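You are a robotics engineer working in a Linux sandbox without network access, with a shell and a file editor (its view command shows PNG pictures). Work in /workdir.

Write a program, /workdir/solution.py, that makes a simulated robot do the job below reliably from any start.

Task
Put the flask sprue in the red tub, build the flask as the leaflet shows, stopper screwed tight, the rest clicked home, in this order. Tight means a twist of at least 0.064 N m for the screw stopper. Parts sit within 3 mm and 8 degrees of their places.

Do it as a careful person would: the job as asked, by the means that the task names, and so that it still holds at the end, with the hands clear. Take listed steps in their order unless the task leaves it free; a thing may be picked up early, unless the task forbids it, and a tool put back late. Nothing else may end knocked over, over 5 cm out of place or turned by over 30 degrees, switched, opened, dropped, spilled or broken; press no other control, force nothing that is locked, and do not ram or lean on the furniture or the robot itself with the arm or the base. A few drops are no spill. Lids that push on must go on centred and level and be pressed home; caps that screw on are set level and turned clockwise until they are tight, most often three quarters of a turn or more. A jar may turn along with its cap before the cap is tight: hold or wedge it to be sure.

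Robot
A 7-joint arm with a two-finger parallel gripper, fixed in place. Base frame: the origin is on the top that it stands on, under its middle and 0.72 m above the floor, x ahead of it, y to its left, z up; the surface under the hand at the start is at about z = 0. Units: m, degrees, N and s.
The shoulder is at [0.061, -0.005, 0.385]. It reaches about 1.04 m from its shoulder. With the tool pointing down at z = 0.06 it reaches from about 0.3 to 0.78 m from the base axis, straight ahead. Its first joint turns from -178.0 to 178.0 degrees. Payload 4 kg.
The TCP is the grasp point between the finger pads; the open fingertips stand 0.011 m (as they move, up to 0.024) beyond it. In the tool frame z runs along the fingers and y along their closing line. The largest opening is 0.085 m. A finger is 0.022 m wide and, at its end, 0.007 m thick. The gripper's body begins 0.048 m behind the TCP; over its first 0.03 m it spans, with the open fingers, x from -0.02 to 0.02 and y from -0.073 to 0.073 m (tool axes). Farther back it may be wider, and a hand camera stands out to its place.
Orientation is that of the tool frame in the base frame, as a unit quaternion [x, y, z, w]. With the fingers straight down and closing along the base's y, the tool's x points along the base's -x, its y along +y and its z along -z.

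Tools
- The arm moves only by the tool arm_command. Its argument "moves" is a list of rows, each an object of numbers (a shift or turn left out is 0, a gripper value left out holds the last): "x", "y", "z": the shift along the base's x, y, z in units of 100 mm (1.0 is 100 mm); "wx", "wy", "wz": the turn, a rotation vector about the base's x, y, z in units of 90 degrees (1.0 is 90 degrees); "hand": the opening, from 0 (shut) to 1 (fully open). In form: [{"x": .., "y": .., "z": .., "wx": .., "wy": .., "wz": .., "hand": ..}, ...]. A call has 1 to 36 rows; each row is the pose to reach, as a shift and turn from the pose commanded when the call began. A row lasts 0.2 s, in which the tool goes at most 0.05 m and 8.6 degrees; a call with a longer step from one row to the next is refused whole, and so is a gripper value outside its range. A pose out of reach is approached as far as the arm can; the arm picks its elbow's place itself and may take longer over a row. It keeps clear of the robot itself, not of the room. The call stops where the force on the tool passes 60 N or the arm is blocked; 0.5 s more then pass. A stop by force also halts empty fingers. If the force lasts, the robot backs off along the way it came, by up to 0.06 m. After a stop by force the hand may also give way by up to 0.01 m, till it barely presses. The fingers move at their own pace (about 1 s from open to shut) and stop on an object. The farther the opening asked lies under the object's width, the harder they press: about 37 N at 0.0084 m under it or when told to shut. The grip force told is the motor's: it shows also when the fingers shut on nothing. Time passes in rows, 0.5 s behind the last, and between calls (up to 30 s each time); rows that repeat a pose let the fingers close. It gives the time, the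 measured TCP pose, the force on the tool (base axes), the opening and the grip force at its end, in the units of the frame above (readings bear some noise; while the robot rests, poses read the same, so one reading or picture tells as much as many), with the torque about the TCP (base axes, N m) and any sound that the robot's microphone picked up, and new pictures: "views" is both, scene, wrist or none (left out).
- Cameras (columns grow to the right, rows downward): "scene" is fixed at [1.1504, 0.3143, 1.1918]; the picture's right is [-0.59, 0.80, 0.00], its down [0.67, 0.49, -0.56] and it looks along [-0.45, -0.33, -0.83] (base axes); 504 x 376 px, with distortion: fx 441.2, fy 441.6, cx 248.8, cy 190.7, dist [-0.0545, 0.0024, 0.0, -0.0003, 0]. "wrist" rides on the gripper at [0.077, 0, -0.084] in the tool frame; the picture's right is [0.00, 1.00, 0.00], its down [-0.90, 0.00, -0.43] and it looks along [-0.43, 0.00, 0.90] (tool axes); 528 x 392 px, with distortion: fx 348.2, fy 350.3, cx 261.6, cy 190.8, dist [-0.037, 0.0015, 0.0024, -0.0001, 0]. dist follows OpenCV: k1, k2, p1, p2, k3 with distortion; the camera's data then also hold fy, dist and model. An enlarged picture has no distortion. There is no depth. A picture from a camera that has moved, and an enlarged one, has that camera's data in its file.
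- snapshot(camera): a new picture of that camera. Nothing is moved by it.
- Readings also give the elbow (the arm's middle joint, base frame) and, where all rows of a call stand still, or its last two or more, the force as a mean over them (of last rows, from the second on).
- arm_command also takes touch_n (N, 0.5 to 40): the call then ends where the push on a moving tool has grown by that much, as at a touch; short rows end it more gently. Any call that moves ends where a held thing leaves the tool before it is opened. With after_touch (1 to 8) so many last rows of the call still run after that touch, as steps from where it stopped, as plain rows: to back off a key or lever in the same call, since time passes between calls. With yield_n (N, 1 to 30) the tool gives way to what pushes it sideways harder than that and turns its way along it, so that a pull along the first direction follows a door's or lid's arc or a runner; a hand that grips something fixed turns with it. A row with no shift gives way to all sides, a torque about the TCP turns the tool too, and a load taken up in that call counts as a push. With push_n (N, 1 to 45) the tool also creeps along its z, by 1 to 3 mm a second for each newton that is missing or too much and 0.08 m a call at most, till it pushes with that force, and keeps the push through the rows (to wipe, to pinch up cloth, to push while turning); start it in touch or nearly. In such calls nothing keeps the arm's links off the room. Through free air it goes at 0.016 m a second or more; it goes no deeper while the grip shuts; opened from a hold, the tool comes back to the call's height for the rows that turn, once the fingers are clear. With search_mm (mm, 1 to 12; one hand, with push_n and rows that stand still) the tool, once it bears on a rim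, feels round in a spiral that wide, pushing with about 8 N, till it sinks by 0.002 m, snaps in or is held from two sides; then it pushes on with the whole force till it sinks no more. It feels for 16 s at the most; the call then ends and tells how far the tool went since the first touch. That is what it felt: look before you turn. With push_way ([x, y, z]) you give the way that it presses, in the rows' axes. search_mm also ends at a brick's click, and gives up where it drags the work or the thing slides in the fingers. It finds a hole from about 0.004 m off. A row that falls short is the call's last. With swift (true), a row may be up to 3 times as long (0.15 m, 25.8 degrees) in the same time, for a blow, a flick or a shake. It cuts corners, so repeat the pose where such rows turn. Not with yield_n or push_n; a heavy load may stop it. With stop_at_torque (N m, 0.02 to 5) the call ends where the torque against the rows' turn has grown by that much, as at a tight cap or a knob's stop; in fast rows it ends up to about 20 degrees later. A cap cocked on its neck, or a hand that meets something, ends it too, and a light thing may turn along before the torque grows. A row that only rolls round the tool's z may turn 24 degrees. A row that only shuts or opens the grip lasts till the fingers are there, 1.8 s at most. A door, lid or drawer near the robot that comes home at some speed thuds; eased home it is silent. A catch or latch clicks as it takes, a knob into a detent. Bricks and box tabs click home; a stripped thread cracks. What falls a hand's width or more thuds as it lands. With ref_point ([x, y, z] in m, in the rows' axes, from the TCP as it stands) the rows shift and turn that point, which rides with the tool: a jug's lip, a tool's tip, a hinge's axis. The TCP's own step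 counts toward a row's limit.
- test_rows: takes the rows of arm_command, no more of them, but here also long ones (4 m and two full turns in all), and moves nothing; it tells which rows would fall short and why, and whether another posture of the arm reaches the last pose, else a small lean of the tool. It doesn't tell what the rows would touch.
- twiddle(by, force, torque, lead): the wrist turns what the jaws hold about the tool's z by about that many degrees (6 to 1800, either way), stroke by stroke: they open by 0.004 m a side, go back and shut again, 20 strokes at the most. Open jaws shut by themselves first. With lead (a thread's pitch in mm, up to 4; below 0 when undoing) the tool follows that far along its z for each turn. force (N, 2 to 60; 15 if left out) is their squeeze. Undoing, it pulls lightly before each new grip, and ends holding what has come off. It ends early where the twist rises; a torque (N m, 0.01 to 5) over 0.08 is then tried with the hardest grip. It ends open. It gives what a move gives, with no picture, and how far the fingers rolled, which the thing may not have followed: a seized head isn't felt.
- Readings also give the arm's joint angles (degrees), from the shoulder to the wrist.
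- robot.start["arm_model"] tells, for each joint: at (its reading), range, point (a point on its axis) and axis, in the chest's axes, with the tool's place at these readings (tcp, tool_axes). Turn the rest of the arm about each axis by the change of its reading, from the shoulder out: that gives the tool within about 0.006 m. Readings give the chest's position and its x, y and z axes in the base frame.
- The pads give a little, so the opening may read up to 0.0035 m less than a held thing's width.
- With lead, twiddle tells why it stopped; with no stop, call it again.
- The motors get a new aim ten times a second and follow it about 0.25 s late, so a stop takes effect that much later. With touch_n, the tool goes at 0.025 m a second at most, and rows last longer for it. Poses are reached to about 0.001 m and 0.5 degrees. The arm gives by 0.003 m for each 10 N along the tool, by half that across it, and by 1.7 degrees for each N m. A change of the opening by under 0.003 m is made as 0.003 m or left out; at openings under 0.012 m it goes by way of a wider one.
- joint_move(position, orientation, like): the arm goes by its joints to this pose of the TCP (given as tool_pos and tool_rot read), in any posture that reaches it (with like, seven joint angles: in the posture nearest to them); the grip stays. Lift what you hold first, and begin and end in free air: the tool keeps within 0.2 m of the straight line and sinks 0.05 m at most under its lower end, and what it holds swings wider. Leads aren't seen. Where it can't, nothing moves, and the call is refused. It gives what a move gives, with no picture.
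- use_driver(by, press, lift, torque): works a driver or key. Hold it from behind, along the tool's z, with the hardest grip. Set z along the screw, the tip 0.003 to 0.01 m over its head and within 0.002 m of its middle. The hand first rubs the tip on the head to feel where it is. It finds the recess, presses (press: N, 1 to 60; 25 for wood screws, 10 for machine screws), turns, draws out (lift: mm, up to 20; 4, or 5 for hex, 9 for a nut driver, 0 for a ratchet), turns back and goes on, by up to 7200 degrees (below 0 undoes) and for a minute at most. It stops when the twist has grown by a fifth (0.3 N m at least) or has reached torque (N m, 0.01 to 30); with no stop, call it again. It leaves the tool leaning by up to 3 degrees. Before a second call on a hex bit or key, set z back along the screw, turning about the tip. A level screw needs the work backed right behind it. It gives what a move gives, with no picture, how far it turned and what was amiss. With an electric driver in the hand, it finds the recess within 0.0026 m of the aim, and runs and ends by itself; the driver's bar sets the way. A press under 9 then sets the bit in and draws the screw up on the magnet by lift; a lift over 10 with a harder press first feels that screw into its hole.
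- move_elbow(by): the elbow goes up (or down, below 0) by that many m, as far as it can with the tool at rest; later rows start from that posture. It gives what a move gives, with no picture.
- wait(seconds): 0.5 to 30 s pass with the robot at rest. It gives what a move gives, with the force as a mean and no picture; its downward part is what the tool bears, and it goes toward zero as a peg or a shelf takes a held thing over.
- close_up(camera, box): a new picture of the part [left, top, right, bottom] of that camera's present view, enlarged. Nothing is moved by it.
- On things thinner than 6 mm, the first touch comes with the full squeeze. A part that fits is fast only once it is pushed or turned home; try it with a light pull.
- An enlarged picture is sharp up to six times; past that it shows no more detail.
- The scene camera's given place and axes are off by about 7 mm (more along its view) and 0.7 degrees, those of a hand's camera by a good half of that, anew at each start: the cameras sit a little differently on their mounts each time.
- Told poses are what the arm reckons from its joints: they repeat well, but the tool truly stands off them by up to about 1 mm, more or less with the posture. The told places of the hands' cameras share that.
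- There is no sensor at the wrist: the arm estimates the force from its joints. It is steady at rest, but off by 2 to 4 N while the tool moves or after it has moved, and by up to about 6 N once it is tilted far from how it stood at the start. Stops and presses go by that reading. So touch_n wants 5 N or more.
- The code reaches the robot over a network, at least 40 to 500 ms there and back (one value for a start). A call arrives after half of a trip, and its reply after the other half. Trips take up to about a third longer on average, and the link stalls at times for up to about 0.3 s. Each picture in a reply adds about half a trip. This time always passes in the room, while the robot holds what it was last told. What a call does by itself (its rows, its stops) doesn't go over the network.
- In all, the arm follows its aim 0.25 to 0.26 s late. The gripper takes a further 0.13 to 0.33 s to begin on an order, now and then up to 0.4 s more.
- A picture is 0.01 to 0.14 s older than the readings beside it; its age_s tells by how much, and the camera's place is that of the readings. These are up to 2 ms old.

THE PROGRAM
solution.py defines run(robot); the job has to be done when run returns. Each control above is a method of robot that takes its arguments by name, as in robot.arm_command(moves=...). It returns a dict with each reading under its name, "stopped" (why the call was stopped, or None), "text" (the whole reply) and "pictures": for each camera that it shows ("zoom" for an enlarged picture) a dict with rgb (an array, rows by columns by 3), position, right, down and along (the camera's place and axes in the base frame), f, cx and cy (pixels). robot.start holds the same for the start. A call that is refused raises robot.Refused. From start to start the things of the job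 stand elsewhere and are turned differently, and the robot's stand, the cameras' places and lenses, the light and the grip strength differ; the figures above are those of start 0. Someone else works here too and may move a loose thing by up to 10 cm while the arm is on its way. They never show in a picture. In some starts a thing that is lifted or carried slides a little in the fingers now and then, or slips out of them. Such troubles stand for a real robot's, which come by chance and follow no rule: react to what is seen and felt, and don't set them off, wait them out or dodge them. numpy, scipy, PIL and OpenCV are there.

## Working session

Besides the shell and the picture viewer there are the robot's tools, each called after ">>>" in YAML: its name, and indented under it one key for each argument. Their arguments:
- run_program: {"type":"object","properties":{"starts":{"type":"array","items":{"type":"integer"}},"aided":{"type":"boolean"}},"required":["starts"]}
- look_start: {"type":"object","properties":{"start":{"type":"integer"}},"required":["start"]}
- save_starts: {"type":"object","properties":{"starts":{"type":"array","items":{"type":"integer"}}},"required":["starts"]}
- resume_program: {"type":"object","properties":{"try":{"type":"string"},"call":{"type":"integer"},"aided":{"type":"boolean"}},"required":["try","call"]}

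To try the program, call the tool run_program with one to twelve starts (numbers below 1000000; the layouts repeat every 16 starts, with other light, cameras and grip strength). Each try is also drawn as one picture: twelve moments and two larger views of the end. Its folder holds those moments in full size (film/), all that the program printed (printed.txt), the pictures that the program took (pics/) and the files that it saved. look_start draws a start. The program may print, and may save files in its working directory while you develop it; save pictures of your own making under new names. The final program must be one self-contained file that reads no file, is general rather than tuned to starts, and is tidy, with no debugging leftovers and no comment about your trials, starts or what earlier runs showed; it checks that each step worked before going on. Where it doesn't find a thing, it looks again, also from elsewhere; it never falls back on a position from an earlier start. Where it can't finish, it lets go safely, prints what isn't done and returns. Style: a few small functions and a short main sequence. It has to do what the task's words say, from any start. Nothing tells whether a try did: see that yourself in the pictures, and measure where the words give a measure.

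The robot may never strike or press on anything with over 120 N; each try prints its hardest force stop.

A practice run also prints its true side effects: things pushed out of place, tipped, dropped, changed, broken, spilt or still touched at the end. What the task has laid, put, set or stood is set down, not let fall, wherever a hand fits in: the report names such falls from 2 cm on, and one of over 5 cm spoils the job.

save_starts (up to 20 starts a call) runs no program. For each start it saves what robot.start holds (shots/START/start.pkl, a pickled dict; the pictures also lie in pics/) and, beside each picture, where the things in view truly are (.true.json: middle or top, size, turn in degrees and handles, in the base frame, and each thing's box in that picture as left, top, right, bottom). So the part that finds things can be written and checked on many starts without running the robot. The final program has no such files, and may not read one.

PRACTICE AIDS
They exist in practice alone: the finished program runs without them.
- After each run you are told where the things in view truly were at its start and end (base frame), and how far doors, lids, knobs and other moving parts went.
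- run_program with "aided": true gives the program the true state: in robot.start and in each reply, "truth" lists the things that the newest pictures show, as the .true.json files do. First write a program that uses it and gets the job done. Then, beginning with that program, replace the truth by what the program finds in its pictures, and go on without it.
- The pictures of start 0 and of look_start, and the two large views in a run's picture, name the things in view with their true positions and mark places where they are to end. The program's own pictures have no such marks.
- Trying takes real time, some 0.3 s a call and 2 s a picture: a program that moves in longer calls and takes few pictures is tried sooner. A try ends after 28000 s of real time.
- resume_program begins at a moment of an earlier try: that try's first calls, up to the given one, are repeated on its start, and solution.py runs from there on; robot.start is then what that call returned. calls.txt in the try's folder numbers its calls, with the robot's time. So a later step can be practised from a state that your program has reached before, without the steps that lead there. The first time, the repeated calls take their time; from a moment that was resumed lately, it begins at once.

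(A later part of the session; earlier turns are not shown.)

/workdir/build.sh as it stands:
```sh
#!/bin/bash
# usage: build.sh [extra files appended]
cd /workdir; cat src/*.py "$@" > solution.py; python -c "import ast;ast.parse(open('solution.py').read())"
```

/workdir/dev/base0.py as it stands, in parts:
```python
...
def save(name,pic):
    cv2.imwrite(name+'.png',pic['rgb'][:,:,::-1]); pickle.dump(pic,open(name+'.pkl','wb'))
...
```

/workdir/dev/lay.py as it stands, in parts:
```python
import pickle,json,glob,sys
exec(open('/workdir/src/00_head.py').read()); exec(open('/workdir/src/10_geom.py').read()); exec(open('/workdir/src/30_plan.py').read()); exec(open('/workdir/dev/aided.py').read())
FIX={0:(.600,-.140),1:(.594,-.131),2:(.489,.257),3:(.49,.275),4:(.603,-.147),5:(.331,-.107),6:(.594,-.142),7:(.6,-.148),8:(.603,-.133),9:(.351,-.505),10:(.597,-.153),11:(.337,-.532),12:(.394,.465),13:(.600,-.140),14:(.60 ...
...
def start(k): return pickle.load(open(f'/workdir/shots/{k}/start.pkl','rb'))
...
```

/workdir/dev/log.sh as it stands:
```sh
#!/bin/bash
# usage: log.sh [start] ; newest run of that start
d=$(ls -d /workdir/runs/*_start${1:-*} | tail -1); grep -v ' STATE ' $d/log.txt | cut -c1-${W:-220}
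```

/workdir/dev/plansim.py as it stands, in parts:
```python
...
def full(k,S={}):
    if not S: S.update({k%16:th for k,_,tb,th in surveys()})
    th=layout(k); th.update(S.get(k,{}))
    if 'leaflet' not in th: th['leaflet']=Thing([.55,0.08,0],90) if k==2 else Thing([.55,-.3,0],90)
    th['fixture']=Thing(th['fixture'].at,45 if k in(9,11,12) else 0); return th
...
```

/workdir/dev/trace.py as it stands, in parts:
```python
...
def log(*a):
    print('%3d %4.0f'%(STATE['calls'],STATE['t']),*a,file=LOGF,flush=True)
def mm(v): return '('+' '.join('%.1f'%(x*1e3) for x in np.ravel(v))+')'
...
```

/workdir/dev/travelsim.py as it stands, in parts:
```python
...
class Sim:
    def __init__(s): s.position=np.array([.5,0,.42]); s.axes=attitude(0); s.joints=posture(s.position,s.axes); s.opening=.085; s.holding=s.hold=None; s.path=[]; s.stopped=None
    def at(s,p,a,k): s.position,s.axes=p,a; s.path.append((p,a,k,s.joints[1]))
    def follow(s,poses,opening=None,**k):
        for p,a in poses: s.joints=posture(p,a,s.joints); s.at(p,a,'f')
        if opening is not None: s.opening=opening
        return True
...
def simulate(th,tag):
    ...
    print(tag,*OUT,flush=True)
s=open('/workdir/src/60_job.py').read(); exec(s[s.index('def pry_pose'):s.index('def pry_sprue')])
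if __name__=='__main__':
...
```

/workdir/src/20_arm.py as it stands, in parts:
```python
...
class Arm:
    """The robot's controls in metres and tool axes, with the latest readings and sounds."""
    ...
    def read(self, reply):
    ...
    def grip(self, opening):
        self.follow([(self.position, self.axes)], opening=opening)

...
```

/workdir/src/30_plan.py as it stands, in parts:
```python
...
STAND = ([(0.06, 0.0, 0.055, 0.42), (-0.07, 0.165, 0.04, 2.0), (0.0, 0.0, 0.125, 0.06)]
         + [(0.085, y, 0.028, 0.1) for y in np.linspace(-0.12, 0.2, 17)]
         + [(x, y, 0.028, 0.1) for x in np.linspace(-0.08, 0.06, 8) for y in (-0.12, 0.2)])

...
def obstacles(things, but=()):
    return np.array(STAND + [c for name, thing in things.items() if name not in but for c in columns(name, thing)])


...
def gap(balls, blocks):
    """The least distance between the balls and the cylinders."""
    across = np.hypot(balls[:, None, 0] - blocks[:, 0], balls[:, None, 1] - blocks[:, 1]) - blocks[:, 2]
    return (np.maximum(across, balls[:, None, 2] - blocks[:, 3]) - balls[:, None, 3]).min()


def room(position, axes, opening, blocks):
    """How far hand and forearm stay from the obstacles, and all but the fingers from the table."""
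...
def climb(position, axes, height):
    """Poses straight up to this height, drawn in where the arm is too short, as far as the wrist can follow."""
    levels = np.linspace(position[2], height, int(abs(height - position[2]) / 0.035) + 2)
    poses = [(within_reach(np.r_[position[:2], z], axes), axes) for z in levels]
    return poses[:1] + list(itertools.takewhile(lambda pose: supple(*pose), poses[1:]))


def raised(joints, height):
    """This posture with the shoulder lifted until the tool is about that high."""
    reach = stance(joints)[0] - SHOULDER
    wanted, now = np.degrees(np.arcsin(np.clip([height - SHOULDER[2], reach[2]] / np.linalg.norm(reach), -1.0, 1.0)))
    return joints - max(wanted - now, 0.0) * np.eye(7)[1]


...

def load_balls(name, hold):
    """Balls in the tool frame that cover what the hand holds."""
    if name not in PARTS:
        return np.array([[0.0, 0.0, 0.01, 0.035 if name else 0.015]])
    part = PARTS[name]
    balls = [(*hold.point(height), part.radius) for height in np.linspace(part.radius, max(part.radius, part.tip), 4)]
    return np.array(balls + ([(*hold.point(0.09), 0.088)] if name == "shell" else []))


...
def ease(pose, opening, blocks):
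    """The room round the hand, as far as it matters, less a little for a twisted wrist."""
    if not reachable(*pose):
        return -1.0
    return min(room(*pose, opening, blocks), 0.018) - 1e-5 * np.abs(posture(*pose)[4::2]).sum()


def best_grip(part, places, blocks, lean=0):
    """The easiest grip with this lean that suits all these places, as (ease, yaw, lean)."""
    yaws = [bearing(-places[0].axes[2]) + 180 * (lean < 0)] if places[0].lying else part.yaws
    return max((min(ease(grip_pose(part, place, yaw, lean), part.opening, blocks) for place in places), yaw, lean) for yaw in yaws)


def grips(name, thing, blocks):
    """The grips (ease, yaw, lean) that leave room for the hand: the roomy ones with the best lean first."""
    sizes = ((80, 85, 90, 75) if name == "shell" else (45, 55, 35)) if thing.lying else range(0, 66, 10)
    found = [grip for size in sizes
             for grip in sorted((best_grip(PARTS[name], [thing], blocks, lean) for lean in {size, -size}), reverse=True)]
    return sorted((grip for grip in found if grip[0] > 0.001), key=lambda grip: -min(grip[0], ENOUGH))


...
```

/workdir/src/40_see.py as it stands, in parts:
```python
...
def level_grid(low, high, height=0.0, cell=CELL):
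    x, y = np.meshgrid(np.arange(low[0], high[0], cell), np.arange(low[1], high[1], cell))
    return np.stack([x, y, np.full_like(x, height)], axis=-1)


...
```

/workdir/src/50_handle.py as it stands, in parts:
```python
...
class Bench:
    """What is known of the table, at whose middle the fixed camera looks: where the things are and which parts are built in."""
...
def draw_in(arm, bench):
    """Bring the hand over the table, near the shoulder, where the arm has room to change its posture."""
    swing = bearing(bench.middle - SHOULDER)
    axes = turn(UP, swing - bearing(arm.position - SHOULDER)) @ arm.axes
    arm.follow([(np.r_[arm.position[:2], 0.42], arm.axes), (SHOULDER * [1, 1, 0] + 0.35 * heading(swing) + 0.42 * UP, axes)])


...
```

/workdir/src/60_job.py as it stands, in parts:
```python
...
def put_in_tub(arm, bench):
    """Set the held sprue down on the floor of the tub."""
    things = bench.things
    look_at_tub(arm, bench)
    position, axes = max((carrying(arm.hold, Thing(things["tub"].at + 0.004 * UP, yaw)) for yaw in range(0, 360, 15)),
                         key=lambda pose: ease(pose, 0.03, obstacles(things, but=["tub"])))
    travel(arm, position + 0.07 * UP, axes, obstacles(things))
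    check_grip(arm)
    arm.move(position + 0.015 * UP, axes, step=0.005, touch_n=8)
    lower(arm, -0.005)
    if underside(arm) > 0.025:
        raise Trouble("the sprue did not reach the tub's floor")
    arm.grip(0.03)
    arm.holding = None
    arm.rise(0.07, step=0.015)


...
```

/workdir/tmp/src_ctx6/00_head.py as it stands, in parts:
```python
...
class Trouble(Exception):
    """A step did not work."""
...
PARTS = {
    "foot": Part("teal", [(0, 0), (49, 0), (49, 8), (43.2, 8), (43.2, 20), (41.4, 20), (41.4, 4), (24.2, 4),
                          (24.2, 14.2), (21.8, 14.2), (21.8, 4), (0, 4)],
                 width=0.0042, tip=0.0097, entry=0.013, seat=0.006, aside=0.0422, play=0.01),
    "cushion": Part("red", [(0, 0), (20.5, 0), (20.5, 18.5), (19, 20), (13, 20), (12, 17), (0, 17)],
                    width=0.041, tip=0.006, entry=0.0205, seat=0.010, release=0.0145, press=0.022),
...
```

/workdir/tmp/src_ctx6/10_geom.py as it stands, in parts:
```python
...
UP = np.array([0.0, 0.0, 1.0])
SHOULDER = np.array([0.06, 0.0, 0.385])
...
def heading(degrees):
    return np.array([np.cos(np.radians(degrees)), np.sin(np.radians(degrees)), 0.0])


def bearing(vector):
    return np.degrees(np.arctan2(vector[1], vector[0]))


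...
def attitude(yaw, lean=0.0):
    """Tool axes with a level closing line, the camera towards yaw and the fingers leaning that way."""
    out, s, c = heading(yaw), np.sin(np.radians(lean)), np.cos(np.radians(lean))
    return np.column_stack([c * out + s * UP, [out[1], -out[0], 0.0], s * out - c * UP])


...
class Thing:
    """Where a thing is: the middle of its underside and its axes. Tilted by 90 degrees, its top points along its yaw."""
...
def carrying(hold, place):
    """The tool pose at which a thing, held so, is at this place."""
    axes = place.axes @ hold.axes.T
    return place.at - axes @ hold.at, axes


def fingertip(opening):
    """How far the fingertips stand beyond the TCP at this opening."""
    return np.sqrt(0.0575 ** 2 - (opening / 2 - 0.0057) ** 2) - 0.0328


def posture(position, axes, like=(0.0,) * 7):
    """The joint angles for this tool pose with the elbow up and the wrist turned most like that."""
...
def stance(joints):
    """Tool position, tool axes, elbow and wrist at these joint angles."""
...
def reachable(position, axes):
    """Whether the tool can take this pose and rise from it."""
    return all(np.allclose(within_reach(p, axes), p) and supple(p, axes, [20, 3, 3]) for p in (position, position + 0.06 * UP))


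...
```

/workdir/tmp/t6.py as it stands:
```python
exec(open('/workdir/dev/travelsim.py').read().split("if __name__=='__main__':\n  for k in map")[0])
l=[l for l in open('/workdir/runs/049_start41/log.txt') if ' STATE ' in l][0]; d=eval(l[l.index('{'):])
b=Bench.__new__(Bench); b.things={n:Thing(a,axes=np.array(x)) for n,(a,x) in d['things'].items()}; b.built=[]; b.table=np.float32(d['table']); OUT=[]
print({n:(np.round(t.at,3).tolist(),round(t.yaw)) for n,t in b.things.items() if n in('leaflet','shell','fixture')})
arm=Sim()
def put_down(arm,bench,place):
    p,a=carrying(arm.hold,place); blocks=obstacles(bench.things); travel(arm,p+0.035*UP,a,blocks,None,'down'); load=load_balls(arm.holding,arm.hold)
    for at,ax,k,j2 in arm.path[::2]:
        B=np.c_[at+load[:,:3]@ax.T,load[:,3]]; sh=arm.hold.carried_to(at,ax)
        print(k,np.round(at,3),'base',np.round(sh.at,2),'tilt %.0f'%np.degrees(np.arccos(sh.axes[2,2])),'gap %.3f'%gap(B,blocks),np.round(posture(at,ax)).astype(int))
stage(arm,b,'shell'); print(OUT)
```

```bash
cd /workdir && mkdir -p tmp/src_ctx8 && cp src/*.py tmp/src_ctx8/ && python - <<'E'
import re
p='src/30_plan.py'; s=open(p).read()
a=s.index('def raised('); b=s.index('def load_balls(')
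new='''def chord(start, end, height):
    """Postures in short legs from one to the other, with the tool on a straight line at this height as far as the arm allows."""
    def miss(arm, wrist, aim):
        return (stance(np.r_[arm[:2], 0.0, arm[2], wrist])[0] - SHOULDER - aim) * [1, 1, 3]

    count, postures = int(np.abs(end - start)[:6].max() / 45) + 2, []
    first, last = (stance(joints)[0] - SHOULDER for joints in (start, end))
    for joints, aim, swing in zip(*(np.linspace(*pair, count) for pair in ((start, end), (first, last), (bearing(first), bearing(last))))):
        out = max(np.hypot(*aim[:2]), min(np.hypot(*first[:2]), np.hypot(*last[:2]), 0.35))
        aim = out * heading(swing) + max(aim[2], height - SHOULDER[2]) * UP
        low, high = np.array([-175.0, min(start[1], end[1], 0.0), 10.0]), np.array([175.0, 120.0, 138.0])
        joints[[0, 1, 3]] = least_squares(miss, np.clip(joints[[0, 1, 3]], low, high), bounds=(low, high), args=(joints[4:], aim),
                                          x_scale=100.0, xtol=1e-3).x
        postures.append(joints)
    return postures


def travel(arm, position, axes, blocks, opening=None):
    """Rise, swing over everything and come down at the pose."""
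    widest, load = max(arm.opening, opening or 0.0), load_balls(arm.holding, arm.hold)

    def clearance(at, turned):
        balls = np.c_[at + load[:, :3] @ turned.T, load[:, 3]]
        return min((balls[:, 2] - balls[:, 3]).min(), gap(balls, blocks), room(at, turned, widest, blocks), 0.02)

    best = -np.inf
    for height in np.arange(min(max(arm.position[2], position[2]), 0.55), 0.6, 0.02):
        ways = climb(arm.position, arm.axes, height), climb(position, axes, height)[::-1]
        ends = posture(*ways[0][-1], arm.joints), posture(*ways[1][0])
        over = [ends[0], *chord(*ends, height), ends[1]]
        least = min(clearance(*stance(joints)[:2]) for leg in zip(over[1:-2], over[2:-1]) for joints in np.linspace(*leg, 10))
        if least > best + 0.002:
            best, (up, down), postures = least, ways, over
        if best > 0.0175:
            break
    if best < 0.0:
        raise Trouble("there is no free way for the arm")
    if not (arm.follow(up[1:]) and all(map(arm.swing, postures)) and arm.follow(down, None if arm.holding else opening)):
        raise Trouble(f"the arm was stopped on its way: {arm.stopped}")


'''
s=s[:a]+new+s[b:]; open(p,'w').write(s)
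E
cat dev/plansim.py | head -30; time python tmp/t6.py
```

```text
exec(open('/workdir/dev/lay.py').read())
exec(open('/workdir/src/50_handle.py').read())
import time
FIX[9]=(.351,-.505)
LOG=[]
def pick_up(arm,bench,name,yaw,lean):
    part=PARTS[name]; pose=grip_pose(part,bench.things[name],yaw,lean); r=room(*pose,part.opening,obstacles(bench.things,but=[name]))
    arm.hold=bench.things.pop(name).seen_from(*pose); arm.holding=name; LOG.append(f"{name}[{lean:.0f},{r*1e3:.0f}]")
def put_down(arm,bench,place):
    bench.things[arm.holding]=place; LOG[-1]+='>>(%.2f,%.2f)'%tuple(place.at[:2]); arm.holding=None
class A: pass
def measure_shell(*a): pass
def simulate(th,tag):
    b=Bench.__new__(Bench); b.things=th; b.built=[]; th.pop('sprue',None); arm=A(); LOG.clear(); t=time.time()
    b.table=find_table([View(start(tag%16)['pictures']['scene'])]); first=dict(th)
    try:
        if th['shell'].lying: stage(arm,b,'shell')
        for name in PARTS:
            if name=='liner': LOG.append('|'); clear_fixture(arm,b); LOG.append('|')
            if name not in th: b.built.append(name); continue
            part=PARTS[name]; goal=Thing(th['fixture'].at+part.seat*UP,b.handle_yaw())
            fetch(arm,b,name,*([goal] if name=='shell' else []))
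            if name!='shell':
                e,goal=best_turn(part,arm.hold,goal.at,obstacles(th,but=b.built+['fixture']))
                if e<0.005: LOG.append('!!tight%.0f'%(e*1e3))
            th[name]=goal; b.built.append(name)
    except Trouble as e: LOG.append('TROUBLE '+str(e))
    print(tag,round(time.time()-t),' '.join(l for l in LOG if '>>' in l or '[' not in l or int(l.split(',')[1][:-1])<8))
    return first
def full(k,S={}):
{'fixture': ([0.326, -0.523, 0.0], 45), 'leaflet': ([0.179, -0.624, 0.0], 45), 'shell': ([0.059, -0.365, 0.048], -14)}
f [ 0.255 -0.413  0.117] base [ 0.06 -0.37  0.11] tilt 90 gap 0.011 [-60  47   0  97  10  44  38]
f [ 0.255 -0.413  0.184] base [ 0.06 -0.37  0.18] tilt 90 gap 0.044 [-60  40   0  95   9  53  40]
f [ 0.255 -0.413  0.25 ] base [ 0.06 -0.37  0.24] tilt 90 gap 0.076 [-60  34   0  91   8  62  42]
f [ 0.255 -0.413  0.317] base [ 0.06 -0.37  0.31] tilt 90 gap 0.102 [-60  29   0  85   8  73  43]
j [ 0.251 -0.415  0.316] base [ 0.05 -0.37  0.31] tilt 90 gap 0.100 [-60  28   0  87   9  71  43]
j [ 0.245 -0.418  0.315] base [ 0.05 -0.38  0.31] tilt 89 gap 0.098 [-59  27   0  90  11  67  42]
j [ 0.24  -0.421  0.314] base [ 0.04 -0.38  0.3 ] tilt 89 gap 0.096 [-59  25   0  93  13  63  41]
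j [ 0.235 -0.423  0.314] base [ 0.04 -0.39  0.3 ] tilt 88 gap 0.095 [-59  23   0  96  15  59  40]
j [ 0.231 -0.424  0.314] base [ 0.03 -0.4   0.3 ] tilt 87 gap 0.090 [-59  22   0 100  17  55  39]
j [ 0.229 -0.424  0.314] base [ 0.03 -0.4   0.3 ] tilt 87 gap 0.085 [-58  20   0 103  19  51  38]
j [ 0.228 -0.423  0.315] base [ 0.03 -0.41  0.29] tilt 86 gap 0.082 [-58  18   0 106  22  47  37]
j [ 0.227 -0.421  0.316] base [ 0.03 -0.41  0.29] tilt 85 gap 0.080 [-58  16   0 110  24  43  36]
j [ 0.228 -0.418  0.316] base [ 0.03 -0.42  0.29] tilt 84 gap 0.080 [-57  15   0 113  26  39  35]
j [ 0.23  -0.414  0.317] base [ 0.03 -0.42  0.29] tilt 83 gap 0.081 [-57  13   0 116  28  35  34]
j [ 0.226 -0.417  0.317] base [ 0.03 -0.43  0.29] tilt 82 gap 0.076 [-58  13   0 117  29  33  34]
j [ 0.22  -0.423  0.316] base [ 0.02 -0.44  0.28] tilt 81 gap 0.067 [-59  12   0 119  31  29  33]
j [ 0.215 -0.427  0.316] base [ 0.02 -0.45  0.28] tilt 80 gap 0.059 [-61  11   0 121  34  24  32]
j [ 0.211 -0.43   0.316] base [ 0.01 -0.45  0.27] tilt 79 gap 0.053 [-63  11   0 123  36  20  31]
j [ 0.207 -0.431  0.316] base [ 0.01 -0.46  0.27] tilt 78 gap 0.049 [-64  10   0 125  38  16  30]
j [ 0.205 -0.431  0.316] base [ 0.01 -0.46  0.26] tilt 76 gap 0.047 [-66   9   0 128  40  12  29]
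j [ 0.204 -0.429  0.316] base [ 0.01 -0.46  0.26] tilt 75 gap 0.046 [-68   9   0 130  42   8  28]
j [ 0.203 -0.425  0.317] base [ 0.01 -0.46  0.25] tilt 73 gap 0.048 [-69   8   0 132  44   4  27]
j [ 0.204 -0.42   0.317] base [ 0.02 -0.46  0.25] tilt 72 gap 0.051 [-71   7   0 134  47   0  26]
j [ 0.206 -0.413  0.317] base [ 0.02 -0.46  0.24] tilt 70 gap 0.057 [-72   7   0 136  49  -4  26]
j [ 0.205 -0.417  0.316] base [ 0.02 -0.47  0.24] tilt 69 gap 0.054 [-74   7   0 136  50  -6  25]
j [ 0.203 -0.424  0.315] base [ 0.03 -0.47  0.23] tilt 67 gap 0.048 [-77   8   0 136  52 -10  24]
j [ 0.202 -0.43   0.314] base [ 0.03 -0.48  0.23] tilt 65 gap 0.044 [-79  10   0 136  54 -14  23]
j [ 0.2   -0.435  0.313] base [ 0.03 -0.49  0.22] tilt 63 gap 0.041 [-82  11   0 137  56 -18  22]
j [ 0.199 -0.439  0.312] base [ 0.03 -0.49  0.21] tilt 61 gap 0.038 [-85  12   0 137  59 -22  21]
j [ 0.197 -0.441  0.312] base [ 0.04 -0.5   0.2 ] tilt 59 gap 0.037 [-87  13   0 137  61 -26  20]
j [ 0.196 -0.443  0.312] base [ 0.04 -0.5   0.2 ] tilt 56 gap 0.037 [-90  14   0 137  63 -30  19]
j [ 0.194 -0.443  0.313] base [ 0.04 -0.5   0.19] tilt 54 gap 0.034 [-93  16   0 138  65 -34  18]
j [ 0.193 -0.443  0.314] base [ 0.05 -0.5   0.18] tilt 51 gap 0.031 [-96  17   0 138  67 -38  18]
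j [ 0.191 -0.441  0.316] base [ 0.05 -0.5   0.18] tilt 48 gap 0.029 [-98  18   0 138  69 -42  17]
j [ 0.191 -0.441  0.313] base [ 0.06 -0.5   0.17] tilt 46 gap 0.023 [-100   19    0  138   70  -44   16]
j [ 0.19  -0.44   0.308] base [ 0.07 -0.49  0.16] tilt 42 gap 0.024 [-102   22    0  138   73  -48   15]
j [ 0.189 -0.438  0.304] base [ 0.08 -0.49  0.14] tilt 39 gap 0.030 [-105   25    0  137   75  -52   14]
j [ 0.187 -0.436  0.301] base [ 0.09 -0.48  0.13] tilt 34 gap 0.036 [-107   28    0  137   77  -56   13]
j [ 0.185 -0.433  0.3  ] base [ 0.1  -0.48  0.12] tilt 30 gap 0.032 [-110   31    0  137   79  -60   12]
j [ 0.182 -0.429  0.3  ] base [ 0.11 -0.47  0.12] tilt 26 gap 0.029 [-112   33    0  137   81  -64   11]
j [ 0.178 -0.425  0.302] base [ 0.12 -0.46  0.11] tilt 21 gap 0.034 [-115   36    0  136   83  -68   10]
j [ 0.173 -0.421  0.306] base [ 0.13 -0.45  0.11] tilt 16 gap 0.041 [-117   39    0  136   86  -72   10]
j [ 0.167 -0.417  0.311] base [ 0.14 -0.44  0.11] tilt 12 gap 0.048 [-120   42    0  136   88  -76    9]
j [ 0.16  -0.412  0.317] base [ 0.15 -0.44  0.12] tilt 8 gap 0.054 [-122   44    0  136   90  -80    8]
j [ 0.16  -0.412  0.314] base [ 0.15 -0.44  0.11] tilt 7 gap 0.055 [-122   45    0  135   90  -80    8]
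j [ 0.16  -0.413  0.309] base [ 0.15 -0.43  0.11] tilt 6 gap 0.056 [-122   46    0  135   90  -80    8]
j [ 0.159 -0.413  0.303] base [ 0.15 -0.43  0.1 ] tilt 6 gap 0.057 [-122   47    0  135   90  -80    8]
j [ 0.159 -0.413  0.298] base [ 0.16 -0.43  0.1 ] tilt 5 gap 0.052 [-122   48    0  135   90  -80    8]
j [ 0.159 -0.413  0.292] base [ 0.16 -0.43  0.09] tilt 4 gap 0.048 [-122   49    0  134   90  -80    8]
j [ 0.159 -0.413  0.286] base [ 0.16 -0.43  0.08] tilt 3 gap 0.047 [-122   50    0  134   90  -80    8]
j [ 0.159 -0.413  0.281] base [ 0.16 -0.42  0.08] tilt 2 gap 0.041 [-122   51    0  134   90  -80    8]
j [ 0.16  -0.413  0.275] base [ 0.16 -0.42  0.07] tilt 2 gap 0.041 [-122   52    0  134   90  -80    8]
j [ 0.16  -0.412  0.269] base [ 0.16 -0.42  0.07] tilt 1 gap 0.042 [-122   53    0  133   90  -80    8]
j [ 0.16  -0.412  0.264] base [ 0.17 -0.41  0.06] tilt nan gap 0.044 [-122   55    0  133   90  -80    8]
f [ 0.16  -0.412  0.237] base [ 0.17 -0.41  0.04] tilt nan gap 0.029 [-122   59    0  132   89  -80   11]
[]/workdir/tmp/t6.py:10: RuntimeWarning: invalid value encountered in arccos
  print(k,np.round(at,3),'base',np.round(sh.at,2),'tilt %.0f'%np.degrees(np.arccos(sh.axes[2,2])),'gap %.3f'%gap(B,blocks),np.round(posture(at,ax)).astype(int))

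real	0m0.663s
user	0m0.736s
sys	0m0.067s
```

```bash
cd /workdir && (time python dev/travelsim.py 0 1 2 3 4 5 6 7 > tmp/o1 2>&1 &  python dev/travelsim.py 8 9 10 11 12 13 14 15 > tmp/o2 2>&1; wait); cat tmp/o1 tmp/o2; sed -n 30,50p dev/plansim.py; cat tmp/probe.py tmp/only_sprue.py
```

```text
0
1 to shell:100(top426,j2 -4)
2
3
4
5 on shell:28(top446,j2 -2)
6
7 to shell:113(top425,j2 -2)
8
9
10
11
12 TROUBLE there is no free way for the arm
13
14
15 to shell:109(top426,j2 -2)
def full(k,S={}):
    if not S: S.update({k%16:th for k,_,tb,th in surveys()})
    th=layout(k); th.update(S.get(k,{}))
    if 'leaflet' not in th: th['leaflet']=Thing([.55,0.08,0],90) if k==2 else Thing([.55,-.3,0],90)
    th['fixture']=Thing(th['fixture'].at,45 if k in(9,11,12) else 0); return th
if __name__=='__main__':
    for k in range(16): simulate(full(k),k)
def RESUME(robot):
    arm,bench=Arm(robot),Bench(robot)
    swing=bearing(bench.middle-SHOULDER)
    axes=turn(UP,swing-bearing(arm.position-SHOULDER))@arm.axes
    log('j',arm.joints)
    arm.follow([(np.r_[arm.position[:2],0.42],arm.axes),(SHOULDER*[1,1,0]+0.29*heading(swing)+0.42*UP,axes)])
    log('j',arm.joints,arm.stopped,mm(arm.position))
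    r=arm.read(robot.move_elbow(by=0.3)); log('j',arm.joints,arm.stopped,mm(arm.position),r['elbow'])
    goal=posture(arm.position,attitude(swing)); log('goal',np.round(goal))
    arm.swing(goal); log('j',arm.joints,arm.stopped,mm(arm.position))
    if abs(swing-45)<20 and bench.middle[1]>0.35:
        for xy in ((0.126,0.234),(0.14,0.248),(0.155,0.262)):
          for yaw,lean in((0,-29),(90,-29),(-90,-29),(180,29),(0,0)):
            at=np.r_[xy,0.2]; ax=attitude(bearing(at-SHOULDER)+yaw*0.9,lean)
            if not reachable(at-0.16*UP,ax): log('unreach',xy,yaw,lean); continue
            arm.swing(posture(at+0.05*UP,ax))
            r=robot.test_rows(moves=[dict(z=-0.1*i) for i in range(1,23)])
            m=re.search(r'row (\d+)',r['text']); n=int(m.group(1)) if m and 'body' in r['text'] else None
            z=0.25-0.01*n if n else 0.03
            log('TEST',xy,yaw,lean,n,'room at stop %.3f'%room(np.r_[xy,z],ax,0.0851,np.array(STAND)),'at bottom %.3f'%room(np.r_[xy,0.03],ax,0.0851,np.array(STAND)),r['text'][:100].replace('\n',' '))
def RESUME(robot):
    arm,bench=Arm(robot),Bench(robot)
    log('j',arm.joints); draw_in(arm,bench); log('j',arm.joints,arm.stopped,mm(arm.position))
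    global next_station
    ns=next_station
    def next_station(*a):
        r=ns(*a); log('   station',mm(r[0]),'j',np.round(arm.joints),'wood',arm.wood if arm.wood is None else np.round(arm.wood,2)); return r
    attempt(remove_sprue,arm,bench)
real	0m25.485s
user	0m25.208s
sys	0m0.188s
```

```bash
cd /workdir && cat > tmp/t7.py <<'E'
exec(open('/workdir/dev/travelsim.py').read().split("if __name__=='__main__':\n  for k in map")[0])
_tt=travel
def travel(arm,p,a,blocks,opening=None,tag=''):
    try: _tt(arm,p,a,blocks,opening,tag)
    except Trouble:
        print(tag,arm.position,p,np.round(arm.joints),np.round(posture(p,a)),room(arm.position,arm.axes,arm.opening,blocks),room(p,a,opening or arm.opening,blocks))
        for h in (0.3,0.45,0.58):
            ways=climb(arm.position,arm.axes,h),climb(p,a,h)[::-1]; ends=posture(*ways[0][-1],arm.joints),posture(*ways[1][0])
            for j in [ends[0],*chord(*ends,h),ends[1]]: print(h,np.round(j),np.round(stance(j)[0],2),'%.3f'%room(*stance(j)[:2],0.085,blocks),'%.3f'%room(*stance(j)[:2],0.085,np.array(STAND)))
        raise
th=full(12); print({n:(np.round(t.at,3).tolist(),round(t.yaw)) for n,t in th.items()}); simulate(th,12)
E
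python tmp/t7.py; ls shots/12 shots/12/pics; grep -v STATE runs/049_start44/log.txt | cut -c1-200 | tail -22
```

```text
{'sprue': ([0.322, 0.45, 0.016], 151), 'tub': ([0.126, 0.234, 0.0], 139), 'foot': ([0.281, 0.606, 0.0], -128), 'cushion': ([0.494, 0.514, 0.0], -51), 'liner': ([0.455, 0.632, 0.001], 34), 'collar': ([0.495, 0.77, 0.0], -33), 'strainer': ([0.538, 0.565, 0.001], -99), 'spring': ([0.315, 0.522, 0.0], -107), 'inner cup': ([0.176, 0.437, 0.0], -130), 'shell': ([0.217, 0.261, 0.048], 61), 'gasket': ([0.407, 0.364, 0.0], -76), 'stopper': ([0.241, 0.491, 0.0], -64), 'button': ([0.1, 0.476, 0.0], 39), 'cup': ([0.037, 0.343, 0.0], -155), 'fixture': ([0.394, 0.465, 0.0], 45), 'leaflet': ([0.508, 0.373, 0.0], 140)}
to shell [0.5  0.   0.42] [0.31521694 0.43787911 0.11386052] [ 0. 18.  0. 82.  0. 80.  0.] [60. 53.  0. 81.  0. 56.  1.] -0.07719055661616617 0.010140565925304872
0.3 [ 0. 24.  0. 97.  0. 59.  0.] [0.5 0.  0.3] -0.077 0.229
0.3 [ 0. 24.  0. 97.  0. 59.  0.] [0.5 0.  0.3] -0.077 0.229
0.3 [30. 27.  0. 93.  0. 70.  1.] [0.42 0.2  0.3 ] 0.043 0.214
0.3 [60. 39.  0. 71.  0. 80.  1.] [0.32 0.44 0.3 ] 0.176 0.183
0.3 [60. 39.  0. 71.  0. 80.  1.] [0.32 0.44 0.3 ] 0.176 0.183
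0.45 [ 0. 18.  0. 77.  0. 85.  0.] [0.5  0.   0.45] -0.077 0.217
0.45 [ 0. 18.  0. 77.  0. 85.  0.] [0.5  0.   0.45] -0.077 0.217
0.45 [30. 21.  0. 74.  0. 95.  1.] [0.42 0.2  0.45] 0.087 0.186
0.45 [ 60.  36.   0.  49.   0. 105.   1.] [0.32 0.44 0.45] 0.171 0.171
0.45 [ 60.  36.   0.  49.   0. 105.   1.] [0.32 0.44 0.45] 0.171 0.171
0.58 [  0.  20.   0.  49.   0. 110.   0.] [0.5  0.   0.58] -0.077 0.233
0.58 [  0.  20.   0.  49.   0. 110.   0.] [0.5  0.   0.58] -0.077 0.233
0.58 [ 30.  17.   0.  54.   0. 111.   1.] [0.42 0.2  0.58] 0.089 0.171
0.58 [ 60.  29.   0.  36.   0. 112.   1.] [0.32 0.44 0.58] 0.144 0.144
0.58 [ 60.  37.   0.  41.   0. 112.   1.] [0.32 0.44 0.48] 0.174 0.174
12 TROUBLE there is no free way for the arm
shots/12:
pics
start.pkl

shots/12/pics:
000_scene.json
000_scene.png
000_scene.true.json
000_wrist.json
000_wrist.png
000_wrist.true.json
122  245       arm  (122.3 229.5 125.3) F [-0.2, 0.6, 0.3] w8.4 out of reach, approached as far as the arm can: row 7 (row 7: the arm would meet the robot's body; short by 0.023 m and 0.0 degree
122  245 !! TROUBLE in put_in_tub : the arm was stopped on its way: out of reach w8.4 sq32
122  245 remove_sprue
122  245 put_in_tub
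129  256       arm  (122.8 229.5 124.7) F [-0.1, -0.6, -1.1] w8.4 out of reach, approached as far as the arm can: row 7 (row 7: the arm would meet the robot's body; short by 0.024 m and 0.0 degree
129  256 !! TROUBLE in put_in_tub : the arm was stopped on its way: out of reach w8.4 sq31
129  256 remove_sprue
129  256 put_in_tub
136  266       arm  (122.4 228.0 124.3) F [-1.0, 0.0, -0.3] w8.4 out of reach, approached as far as the arm can: row 7 (row 7: the arm would meet the robot's body; short by 0.023 m and 0.0 degree
136  266 !! TROUBLE in put_in_tub : the arm was stopped on its way: out of reach w8.4 sq32
136  266 remove_sprue
136  266 put_in_tub
143  277       arm  (123.6 228.3 124.4) F [-0.4, 0.2, -0.4] w8.4 out of reach, approached as far as the arm can: row 7 (row 7: the arm would meet the robot's body; short by 0.023 m and 0.0 degree
143  277 !! TROUBLE in put_in_tub : the arm was stopped on its way: out of reach w8.4 sq32
143  277 remove_sprue
143  277 put_in_tub
150  288       arm  (123.5 228.0 125.3) F [-0.3, -0.1, -0.1] w8.4 out of reach, approached as far as the arm can: row 7 (row 7: the arm would meet the robot's body; short by 0.023 m and 0.0 degree
150  288 !! TROUBLE in put_in_tub : the arm was stopped on its way: out of reach w8.4 sq31
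150  288 recover
151  289       arm  (123.6 228.2 125.1) F [-0.1, -0.1, -0.1] w8.4 out of reach, approached as far as the arm can: row 1 (row 1: the arm would meet the robot's body; short by 0.003 m and 0.0 degree
153  291 
153  291 END
```

```bash
cd /workdir && ls runs/049_start44/pics | tail -5; ls runs/049_start44/film; python - <<'E'
from PIL import Image
import glob
a=Image.open('/workdir/shots/12/pics/000_scene.png').resize((1008,752))
f=sorted(glob.glob('/workdir/runs/049_start44/pics/*.png'))[-1]
b=Image.open(f).resize((1008,752)); m=Image.new('RGB',(2016,752)); m.paste(a,(0,0)); m.paste(b,(1008,0)); m.save('/workdir/tmp/v.png')
E
```

```text
163_zoom.png
170_zoom.json
170_zoom.png
178_zoom.json
178_zoom.png
00_0s.png
01_22s.png
02_40s.png
03_59s.png
04_76s.png
05_93s.png
06_104s.png
07_150s.png
08_179s.png
09_221s.png
10_261s.png
11_292s.png
```

View /workdir/tmp/v.png

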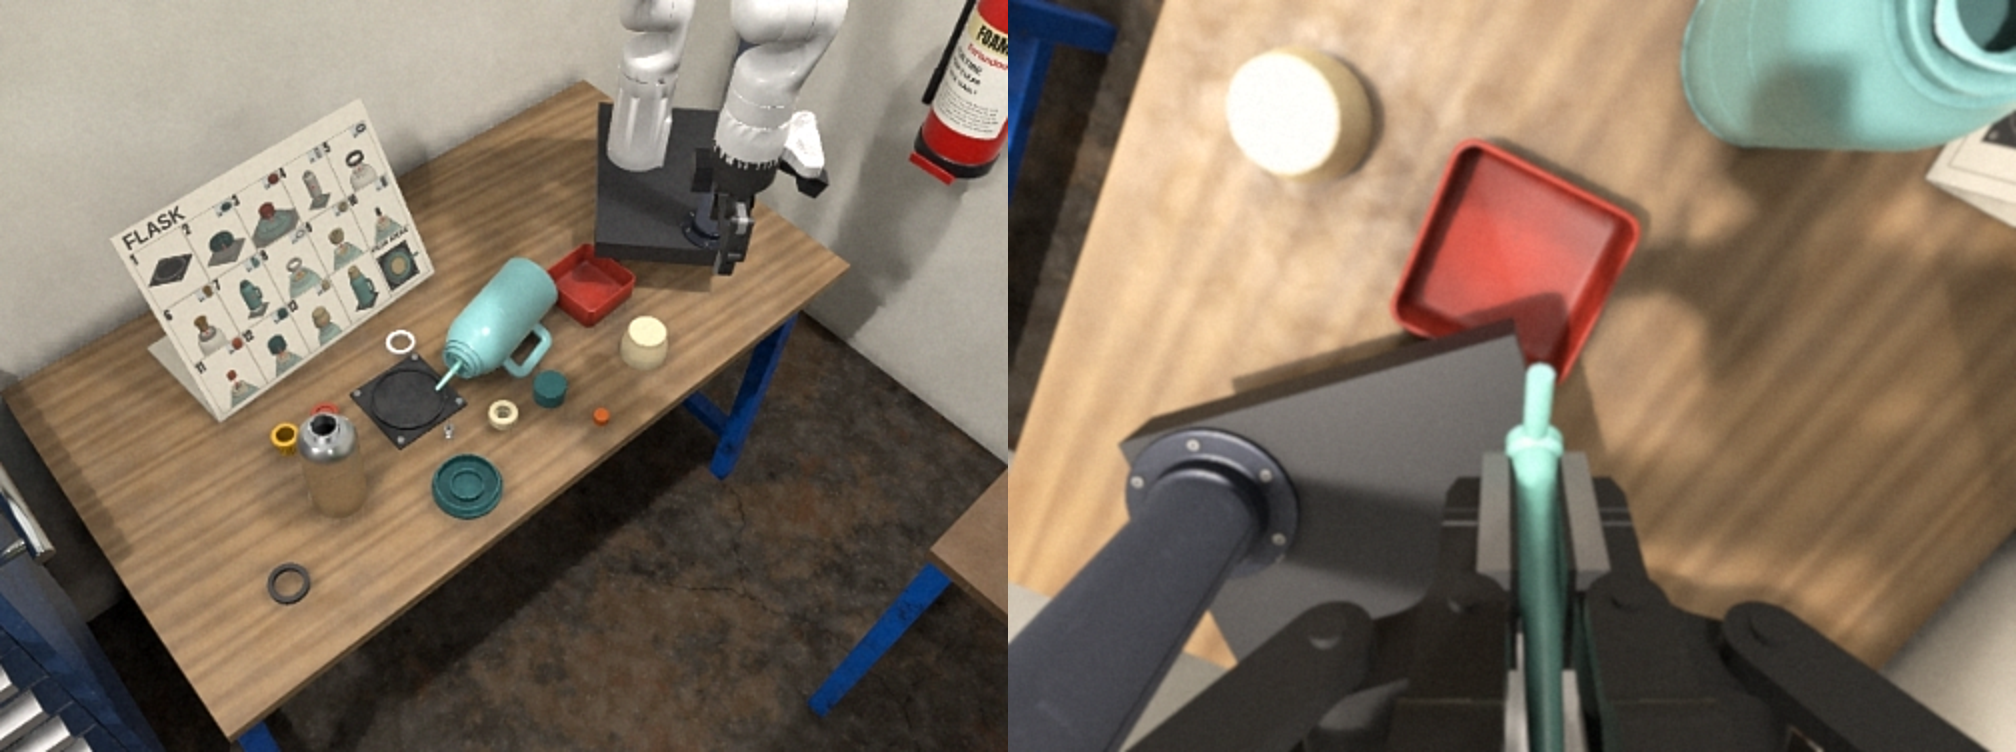

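```bash
cd /workdir && python - <<'E'
p='src/30_plan.py'; s=open(p).read()
s=s.replace("    if best < 0.0:\n","    if best < min(clearance(*up[-1]), 0.0) - 0.002:\n"); open(p,'w').write(s)
p='src/50_handle.py'; s=open(p).read()
s=s.replace('''SHOULDER * [1, 1, 0] + 0.35 * heading(swing) + 0.42 * UP, axes)])
''','''SHOULDER * [1, 1, 0] + 0.29 * heading(swing) + 0.42 * UP, axes)])
    arm.swing(posture(arm.position, attitude(swing)))
'''); open(p,'w').write(s)
E
cat > tmp/probe.py <<'E'
def RESUME(robot):
    arm,bench=Arm(robot),Bench(robot)
    draw_in(arm,bench); log('j',arm.joints,arm.stopped,mm(arm.position)); arm.grip(0.008)
    for xy in ((0.126,0.234),(0.143,0.251),(0.151,0.234),(0.126,0.259),(0.16,0.15),(0.18,0.15),(0.2,0.15),(0.05,0.28),(0.05,0.3)):
      out=[]
      for yaw,lean in((0,-29),(60,-29),(-60,-29),(90,-29),(-90,-29),(150,29),(90,29),(-90,29),(0,0),(90,0)):
        at=np.r_[xy,0.25]; ax=attitude(bearing(at-SHOULDER)+yaw,lean)
        if not reachable(at-0.22*UP,ax): continue
        d=(at-arm.position)*10; w=Rotation.from_matrix(ax@arm.axes.T).as_rotvec(degrees=True)/90
        r=robot._r.test_rows(moves=[dict(x=d[0],y=d[1],z=d[2]-0.1*i,wx=w[0],wy=w[1],wz=w[2]) for i in range(23)])
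        m=re.search(r'row (\d+)',r['text']); n=int(m.group(1)) if m else None
        z=0.25-0.01*(n-1) if n else 0.03
        out.append('%d/%d:%s z%.0f r%.0f'%(yaw,lean,('body' if 'body' in r['text'] else 'other') if n else 'ok',z*1e3,1e3*room(np.r_[xy,z],ax,0.008,np.array(STAND))))
        if n and not STATE.get('x'): STATE['x']=1; log(r['text'][:400])
      log(xy,' | '.join(out))
E
./build.sh dev/trace.py tmp/probe.py
```

```text
(no output)
```

>>> run_program:
  starts: [44]
  aided: true

```text
start 44: the program ran to its end; ended at 24 s after 46 calls; force stops 0; side effects: none; picture: runs/051_start44/film.png
truly, at the start (base frame, m): flask sprue middle [0.322, 0.45, 0.048], turned 151.0 degrees; red tub top [0.126, 0.234, 0.004], turned 139.0 degrees; flask foot middle [0.281, 0.606, 0.01], turned -128.0 degrees; liner cushion middle [0.494, 0.514, 0.01], turned -51.0 degrees; steel liner middle [0.455, 0.631, 0.085], turned 34.0 degrees; rubber collar middle [0.495, 0.77, 0.005], turned -33.0 degrees; tea strainer middle [0.538, 0.565, 0.019], turned -99.0 degrees; stopper spring middle [0.315, 0.522, 0.01], turned -107.0 degrees; inner cup middle [0.176, 0.437, 0.015], turned -130.0 degrees; small flask shell middle [0.251, 0.354, 0.04], turned 151.0 degrees; neck gasket middle [0.407, 0.363, 0.004], turned -76.0 degrees; screw stopper middle [0.241, 0.491, 0.013], turned -64.0 degrees; pouring button middle [0.1, 0.476, 0.008], turned 39.0 degrees; flask cup middle [0.037, 0.343, 0.026], turned -155.0 degrees; leaflet middle [0.582, 0.311, 0.133], turned -130.0 degrees
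truly, at the end (base frame, m): flask sprue middle [0.322, 0.45, 0.048], turned 151.0 degrees; red tub top [0.126, 0.234, 0.004], turned 139.0 degrees; flask foot middle [0.281, 0.606, 0.01], turned -128.0 degrees; liner cushion middle [0.494, 0.514, 0.01], turned -51.0 degrees; steel liner middle [0.455, 0.631, 0.085], turned 34.0 degrees; rubber collar middle [0.495, 0.77, 0.005], turned -33.0 degrees; tea strainer middle [0.538, 0.565, 0.019], turned -99.0 degrees; stopper spring middle [0.315, 0.522, 0.01], turned -107.0 degrees; inner cup middle [0.176, 0.437, 0.015], turned -130.0 degrees; small flask shell middle [0.251, 0.354, 0.04], turned 151.0 degrees; neck gasket middle [0.407, 0.363, 0.004], turned -76.0 degrees; screw stopper middle [0.241, 0.491, 0.013], turned -64.0 degrees; pouring button middle [0.1, 0.476, 0.008], turned 39.0 degrees; flask cup middle [0.037, 0.343, 0.026], turned -155.0 degrees; red tub middle [0.126, 0.234, 0.023], turned 139.0 degrees
```

```bash
cd /workdir && W=420 dev/log.sh 44
```

```text
  2   11 j [46.8, -1.6, -16.7, 105.6, -0.3, 76.1, 0.6] None (185.8 260.8 419.1)
  3   14 would fall short: row 15, 16, 17, 18, 19, 20, 21, 22, 23 (row 15: the arm would meet the robot's body; short by 0.01 m and 0.0 degrees; another posture of the arm reaches the last pose)
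  3   14 (0.126, 0.234) 0/-29:body z110 r1 | 60/-29:body z110 r9 | -60/-29:body z110 r2 | 90/-29:body z80 r-13 | -90/-29:body z80 r2
  3   14 (0.143, 0.251) 0/-29:ok z30 r25 | 60/-29:ok z30 r1 | -60/-29:ok z30 r25 | 90/-29:body z70 r-0 | -90/-29:ok z30 r24
  3   14 (0.151, 0.234) 0/-29:ok z30 r22 | 60/-29:body z70 r-0 | -60/-29:ok z30 r23 | 90/-29:body z80 r8 | -90/-29:ok z30 r23
  3   14 (0.126, 0.259) 0/-29:ok z30 r21 | 60/-29:ok z30 r6 | -60/-29:ok z30 r20 | 90/-29:body z60 r-10 | -90/-29:ok z30 r14
  3   14 (0.16, 0.15) 0/-29:body z40 r11 | 60/-29:body z80 r9 | -60/-29:ok z30 r26
  3   14 (0.18, 0.15) 0/-29:ok z30 r35 | 60/-29:body z60 r9 | -60/-29:ok z30 r35
  3   14 (0.2, 0.15) 0/-29:ok z30 r35 | 60/-29:ok z30 r15 | -60/-29:ok z30 r35
  3   14 (0.05, 0.28) 0/-29:ok z30 r31 | 60/-29:ok z30 r10 | -60/-29:ok z30 r17 | 90/-29:body z40 r-10 | -90/-29:ok z30 r-9 | 0/0:ok z30 r12 | 90/0:ok z30 r-8
  3   14 (0.05, 0.3) 0/-29:ok z30 r35 | 60/-29:ok z30 r30 | -60/-29:ok z30 r35 | 90/-29:ok z30 r9 | -90/-29:ok z30 r11 | 0/0:ok z30 r12 | 90/0:ok z30 r10
  3   14 END
```

```bash
cd /workdir && python - <<'E'
p='src/30_plan.py'; s=open(p).read()
s=s.replace("[(0.085, y, 0.028, 0.1) for y","[(0.085, y, 0.036, 0.108) for y").replace("[(x, y, 0.028, 0.1) for x","[(x, y, 0.036, 0.108) for x"); open(p,'w').write(s)
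p='src/60_job.py'; s=open(p).read()
old=s[s.index("    position, axes = max((carrying(arm.hold, Thing(things[\"tub\"].at"):s.index("    travel(arm, position + 0.07 * UP, axes, obstacles(things))\n    check_grip")]
new='''    spots = things["tub"].at + level_grid((-0.02, -0.02), (0.03, 0.03), 0.004, cell=0.02).reshape(-1, 3) @ things["tub"].axes.T
    blocks = obstacles(things, but=["tub"])
    place = max((Thing(spot, yaw) for spot in spots for yaw in range(0, 360, 15)),
                key=lambda place: ease(carrying(arm.hold, place), 0.03, blocks) - 0.15 * np.linalg.norm(place.at - things["tub"].at))
    position, axes = carrying(arm.hold, place)
'''
s=s.replace(old,new); open(p,'w').write(s)
E
sed -i 's/s.position=np.array(\[.5,0,.42\]); s.axes=attitude(0)/s.position=np.array([.35,0,.42]); s.axes=attitude(0)/' dev/travelsim.py
(python dev/travelsim.py 0 1 2 3 4 5 6 7 > tmp/o1 2>&1 &  python dev/travelsim.py 8 9 10 11 12 13 14 15 > tmp/o2 2>&1; wait); cat tmp/o1 tmp/o2 | tr '\n' ';'; ./build.sh dev/trace.py
```

```text
0 to shell:113(top435,j2 -2);1 to shell:100(top420,j2 -4);2 to shell:47(top426,j2 -2);3 to foot:22(top432,j2 -2);4 to shell:113(top428,j2 -2);5 to shell:113(top425,j2 -2) TROUBLE the hand cannot get at the cushion;6 to foot:113(top432,j2 -2);7 to shell:113(top420,j2 -2);8 to shell:113(top420,j2 -2);9 to shell:113(top425,j2 -2);10 to shell:90(top427,j2 -2);11 to foot:113(top430,j2 -2);12 to shell:-3(top427,j2 -2);13 to foot:113(top437,j2 -2);14 to shell:39(top423,j2 -2);15 to shell:109(top420,j2 -2);
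```

```bash
cd /workdir && cat > tmp/t7.py <<'E'
exec(open('/workdir/dev/travelsim.py').read().split("if __name__=='__main__':\n  for k in map")[0])
for k in range(16):
    th=full(k); th.pop('sprue',None)
    for n,t in th.items():
        if n in PARTS:
            g=grips(n,t,np.array(STAND)); 
            if not g or max(g)[0]<0.015: print(k,n,np.round(t.at,3),[(round(x[0]*1e3),x[1],x[2]) for x in sorted((best_grip(PARTS[n],[t],np.array(STAND),l) for l in range(-60,61,10)),reverse=True)[:4]])
E
python tmp/t7.py; ls runs | grep -E 'start(5|21|37|1013|1029)$'
```

```text
5 cushion [ 0.086 -0.156  0.   ] [(-4, 60, -50), (-4, 60, -40), (-5, 60, -30), (-18, 60, -60)]
036_start21
043_start5
049_start1013
```

```bash
cd /workdir && cat > tmp/probe.py <<'E'
def RESUME(robot):
    arm,bench=Arm(robot),Bench(robot)
    draw_in(arm,bench); arm.grip(0.0)
    def test(tip,way,ax,step=0.002):
        at=np.array(tip)-fingertip(0)*ax[:,2]; way=np.array(way,float)
        d=(at-arm.position)*10; w=Rotation.from_matrix(ax@arm.axes.T).as_rotvec(degrees=True)/90
        rows=[dict(zip('xyz',(d+10*step*i*way).tolist()),wx=w[0],wy=w[1],wz=w[2]) for i in range(36)]
        up=dict(rows[0]); up['z']+=2
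        r=robot._r.test_rows(moves=[up]+rows[:35])
        m=re.search(r'row (\d+)',r['text']); n=int(m.group(1))-2 if m else None
        log(tip,way,'->',n,mm(np.array(tip)+way*step*n) if n is not None else '',r['text'][r['text'].find('('):][:60].replace('\n',' '))
    for z in (0.02,0.05,0.085):
        test([0.16,0.14,z],[-1,0,0],attitude(20,-55))
        test([0.16,-0.08,z],[-1,0,0],attitude(-20,-55))
        test([0.07,-0.18,z],[0,1,0],attitude(-80,-55))
        test([0.0,-0.18,z],[0,1,0],attitude(-90,-55))
        test([0.05,0.26,z],[0,-1,0],attitude(90,-55))
    test([0.08,0.18,0.15],[0,0,-1],attitude(70,-40))
    test([0.09,-0.1,0.15],[0,0,-1],attitude(-60,-40))
E
./build.sh dev/trace.py tmp/probe.py
```

```text
(no output)
```

>>> run_program:
  starts: [5]
  aided: true

```text
start 5: the program ran to its end; ended at 20 s after 21 calls; force stops 0; side effects: none; picture: runs/052_start5/film.png
truly, at the start (base frame, m): flask sprue middle [0.438, -0.198, 0.048], turned -20.0 degrees; red tub top [0.717, -0.096, 0.004], turned -178.0 degrees; flask foot middle [0.196, -0.291, 0.01], turned 131.0 degrees; liner cushion middle [0.086, -0.156, 0.01], turned -134.0 degrees; steel liner middle [0.202, -0.044, 0.085], turned -32.0 degrees; rubber collar middle [0.014, -0.242, 0.005], turned -103.0 degrees; tea strainer middle [0.055, -0.327, 0.019], turned -20.0 degrees; stopper spring middle [0.379, -0.321, 0.01], turned 143.0 degrees; inner cup middle [0.534, -0.252, 0.015], turned -26.0 degrees; small flask shell middle [0.494, -0.093, 0.04], turned -20.0 degrees; neck gasket middle [0.312, -0.291, 0.004], turned 29.0 degrees; screw stopper middle [0.745, -0.271, 0.013], turned 119.0 degrees; pouring button middle [0.592, -0.053, 0.008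], turned 19.0 degrees; flask cup middle [0.629, -0.298, 0.026], turned 113.0 degrees; leaflet middle [0.389, 0.15, 0.133], turned 3.0 degrees; red tub middle [0.717, -0.096, 0.023], turned -178.0 degrees
truly, at the end (base frame, m): flask sprue middle [0.438, -0.198, 0.048], turned -20.0 degrees; red tub top [0.717, -0.096, 0.004], turned -178.0 degrees; flask foot middle [0.196, -0.291, 0.01], turned 131.0 degrees; liner cushion middle [0.086, -0.156, 0.01], turned -134.0 degrees; steel liner middle [0.202, -0.044, 0.085], turned -32.0 degrees; rubber collar middle [0.014, -0.242, 0.005], turned -103.0 degrees; tea strainer middle [0.055, -0.327, 0.019], turned -20.0 degrees; stopper spring middle [0.379, -0.321, 0.01], turned 143.0 degrees; inner cup middle [0.534, -0.252, 0.015], turned -26.0 degrees; small flask shell middle [0.494, -0.093, 0.04], turned -20.0 degrees; neck gasket middle [0.312, -0.291, 0.004], turned 29.0 degrees; screw stopper middle [0.745, -0.271, 0.013], turned 119.0 degrees; pouring button middle [0.592, -0.053, 0.008], turned 19.0 degrees; flask cup middle [0.629, -0.298, 0.026], turned 113.0 degrees
```

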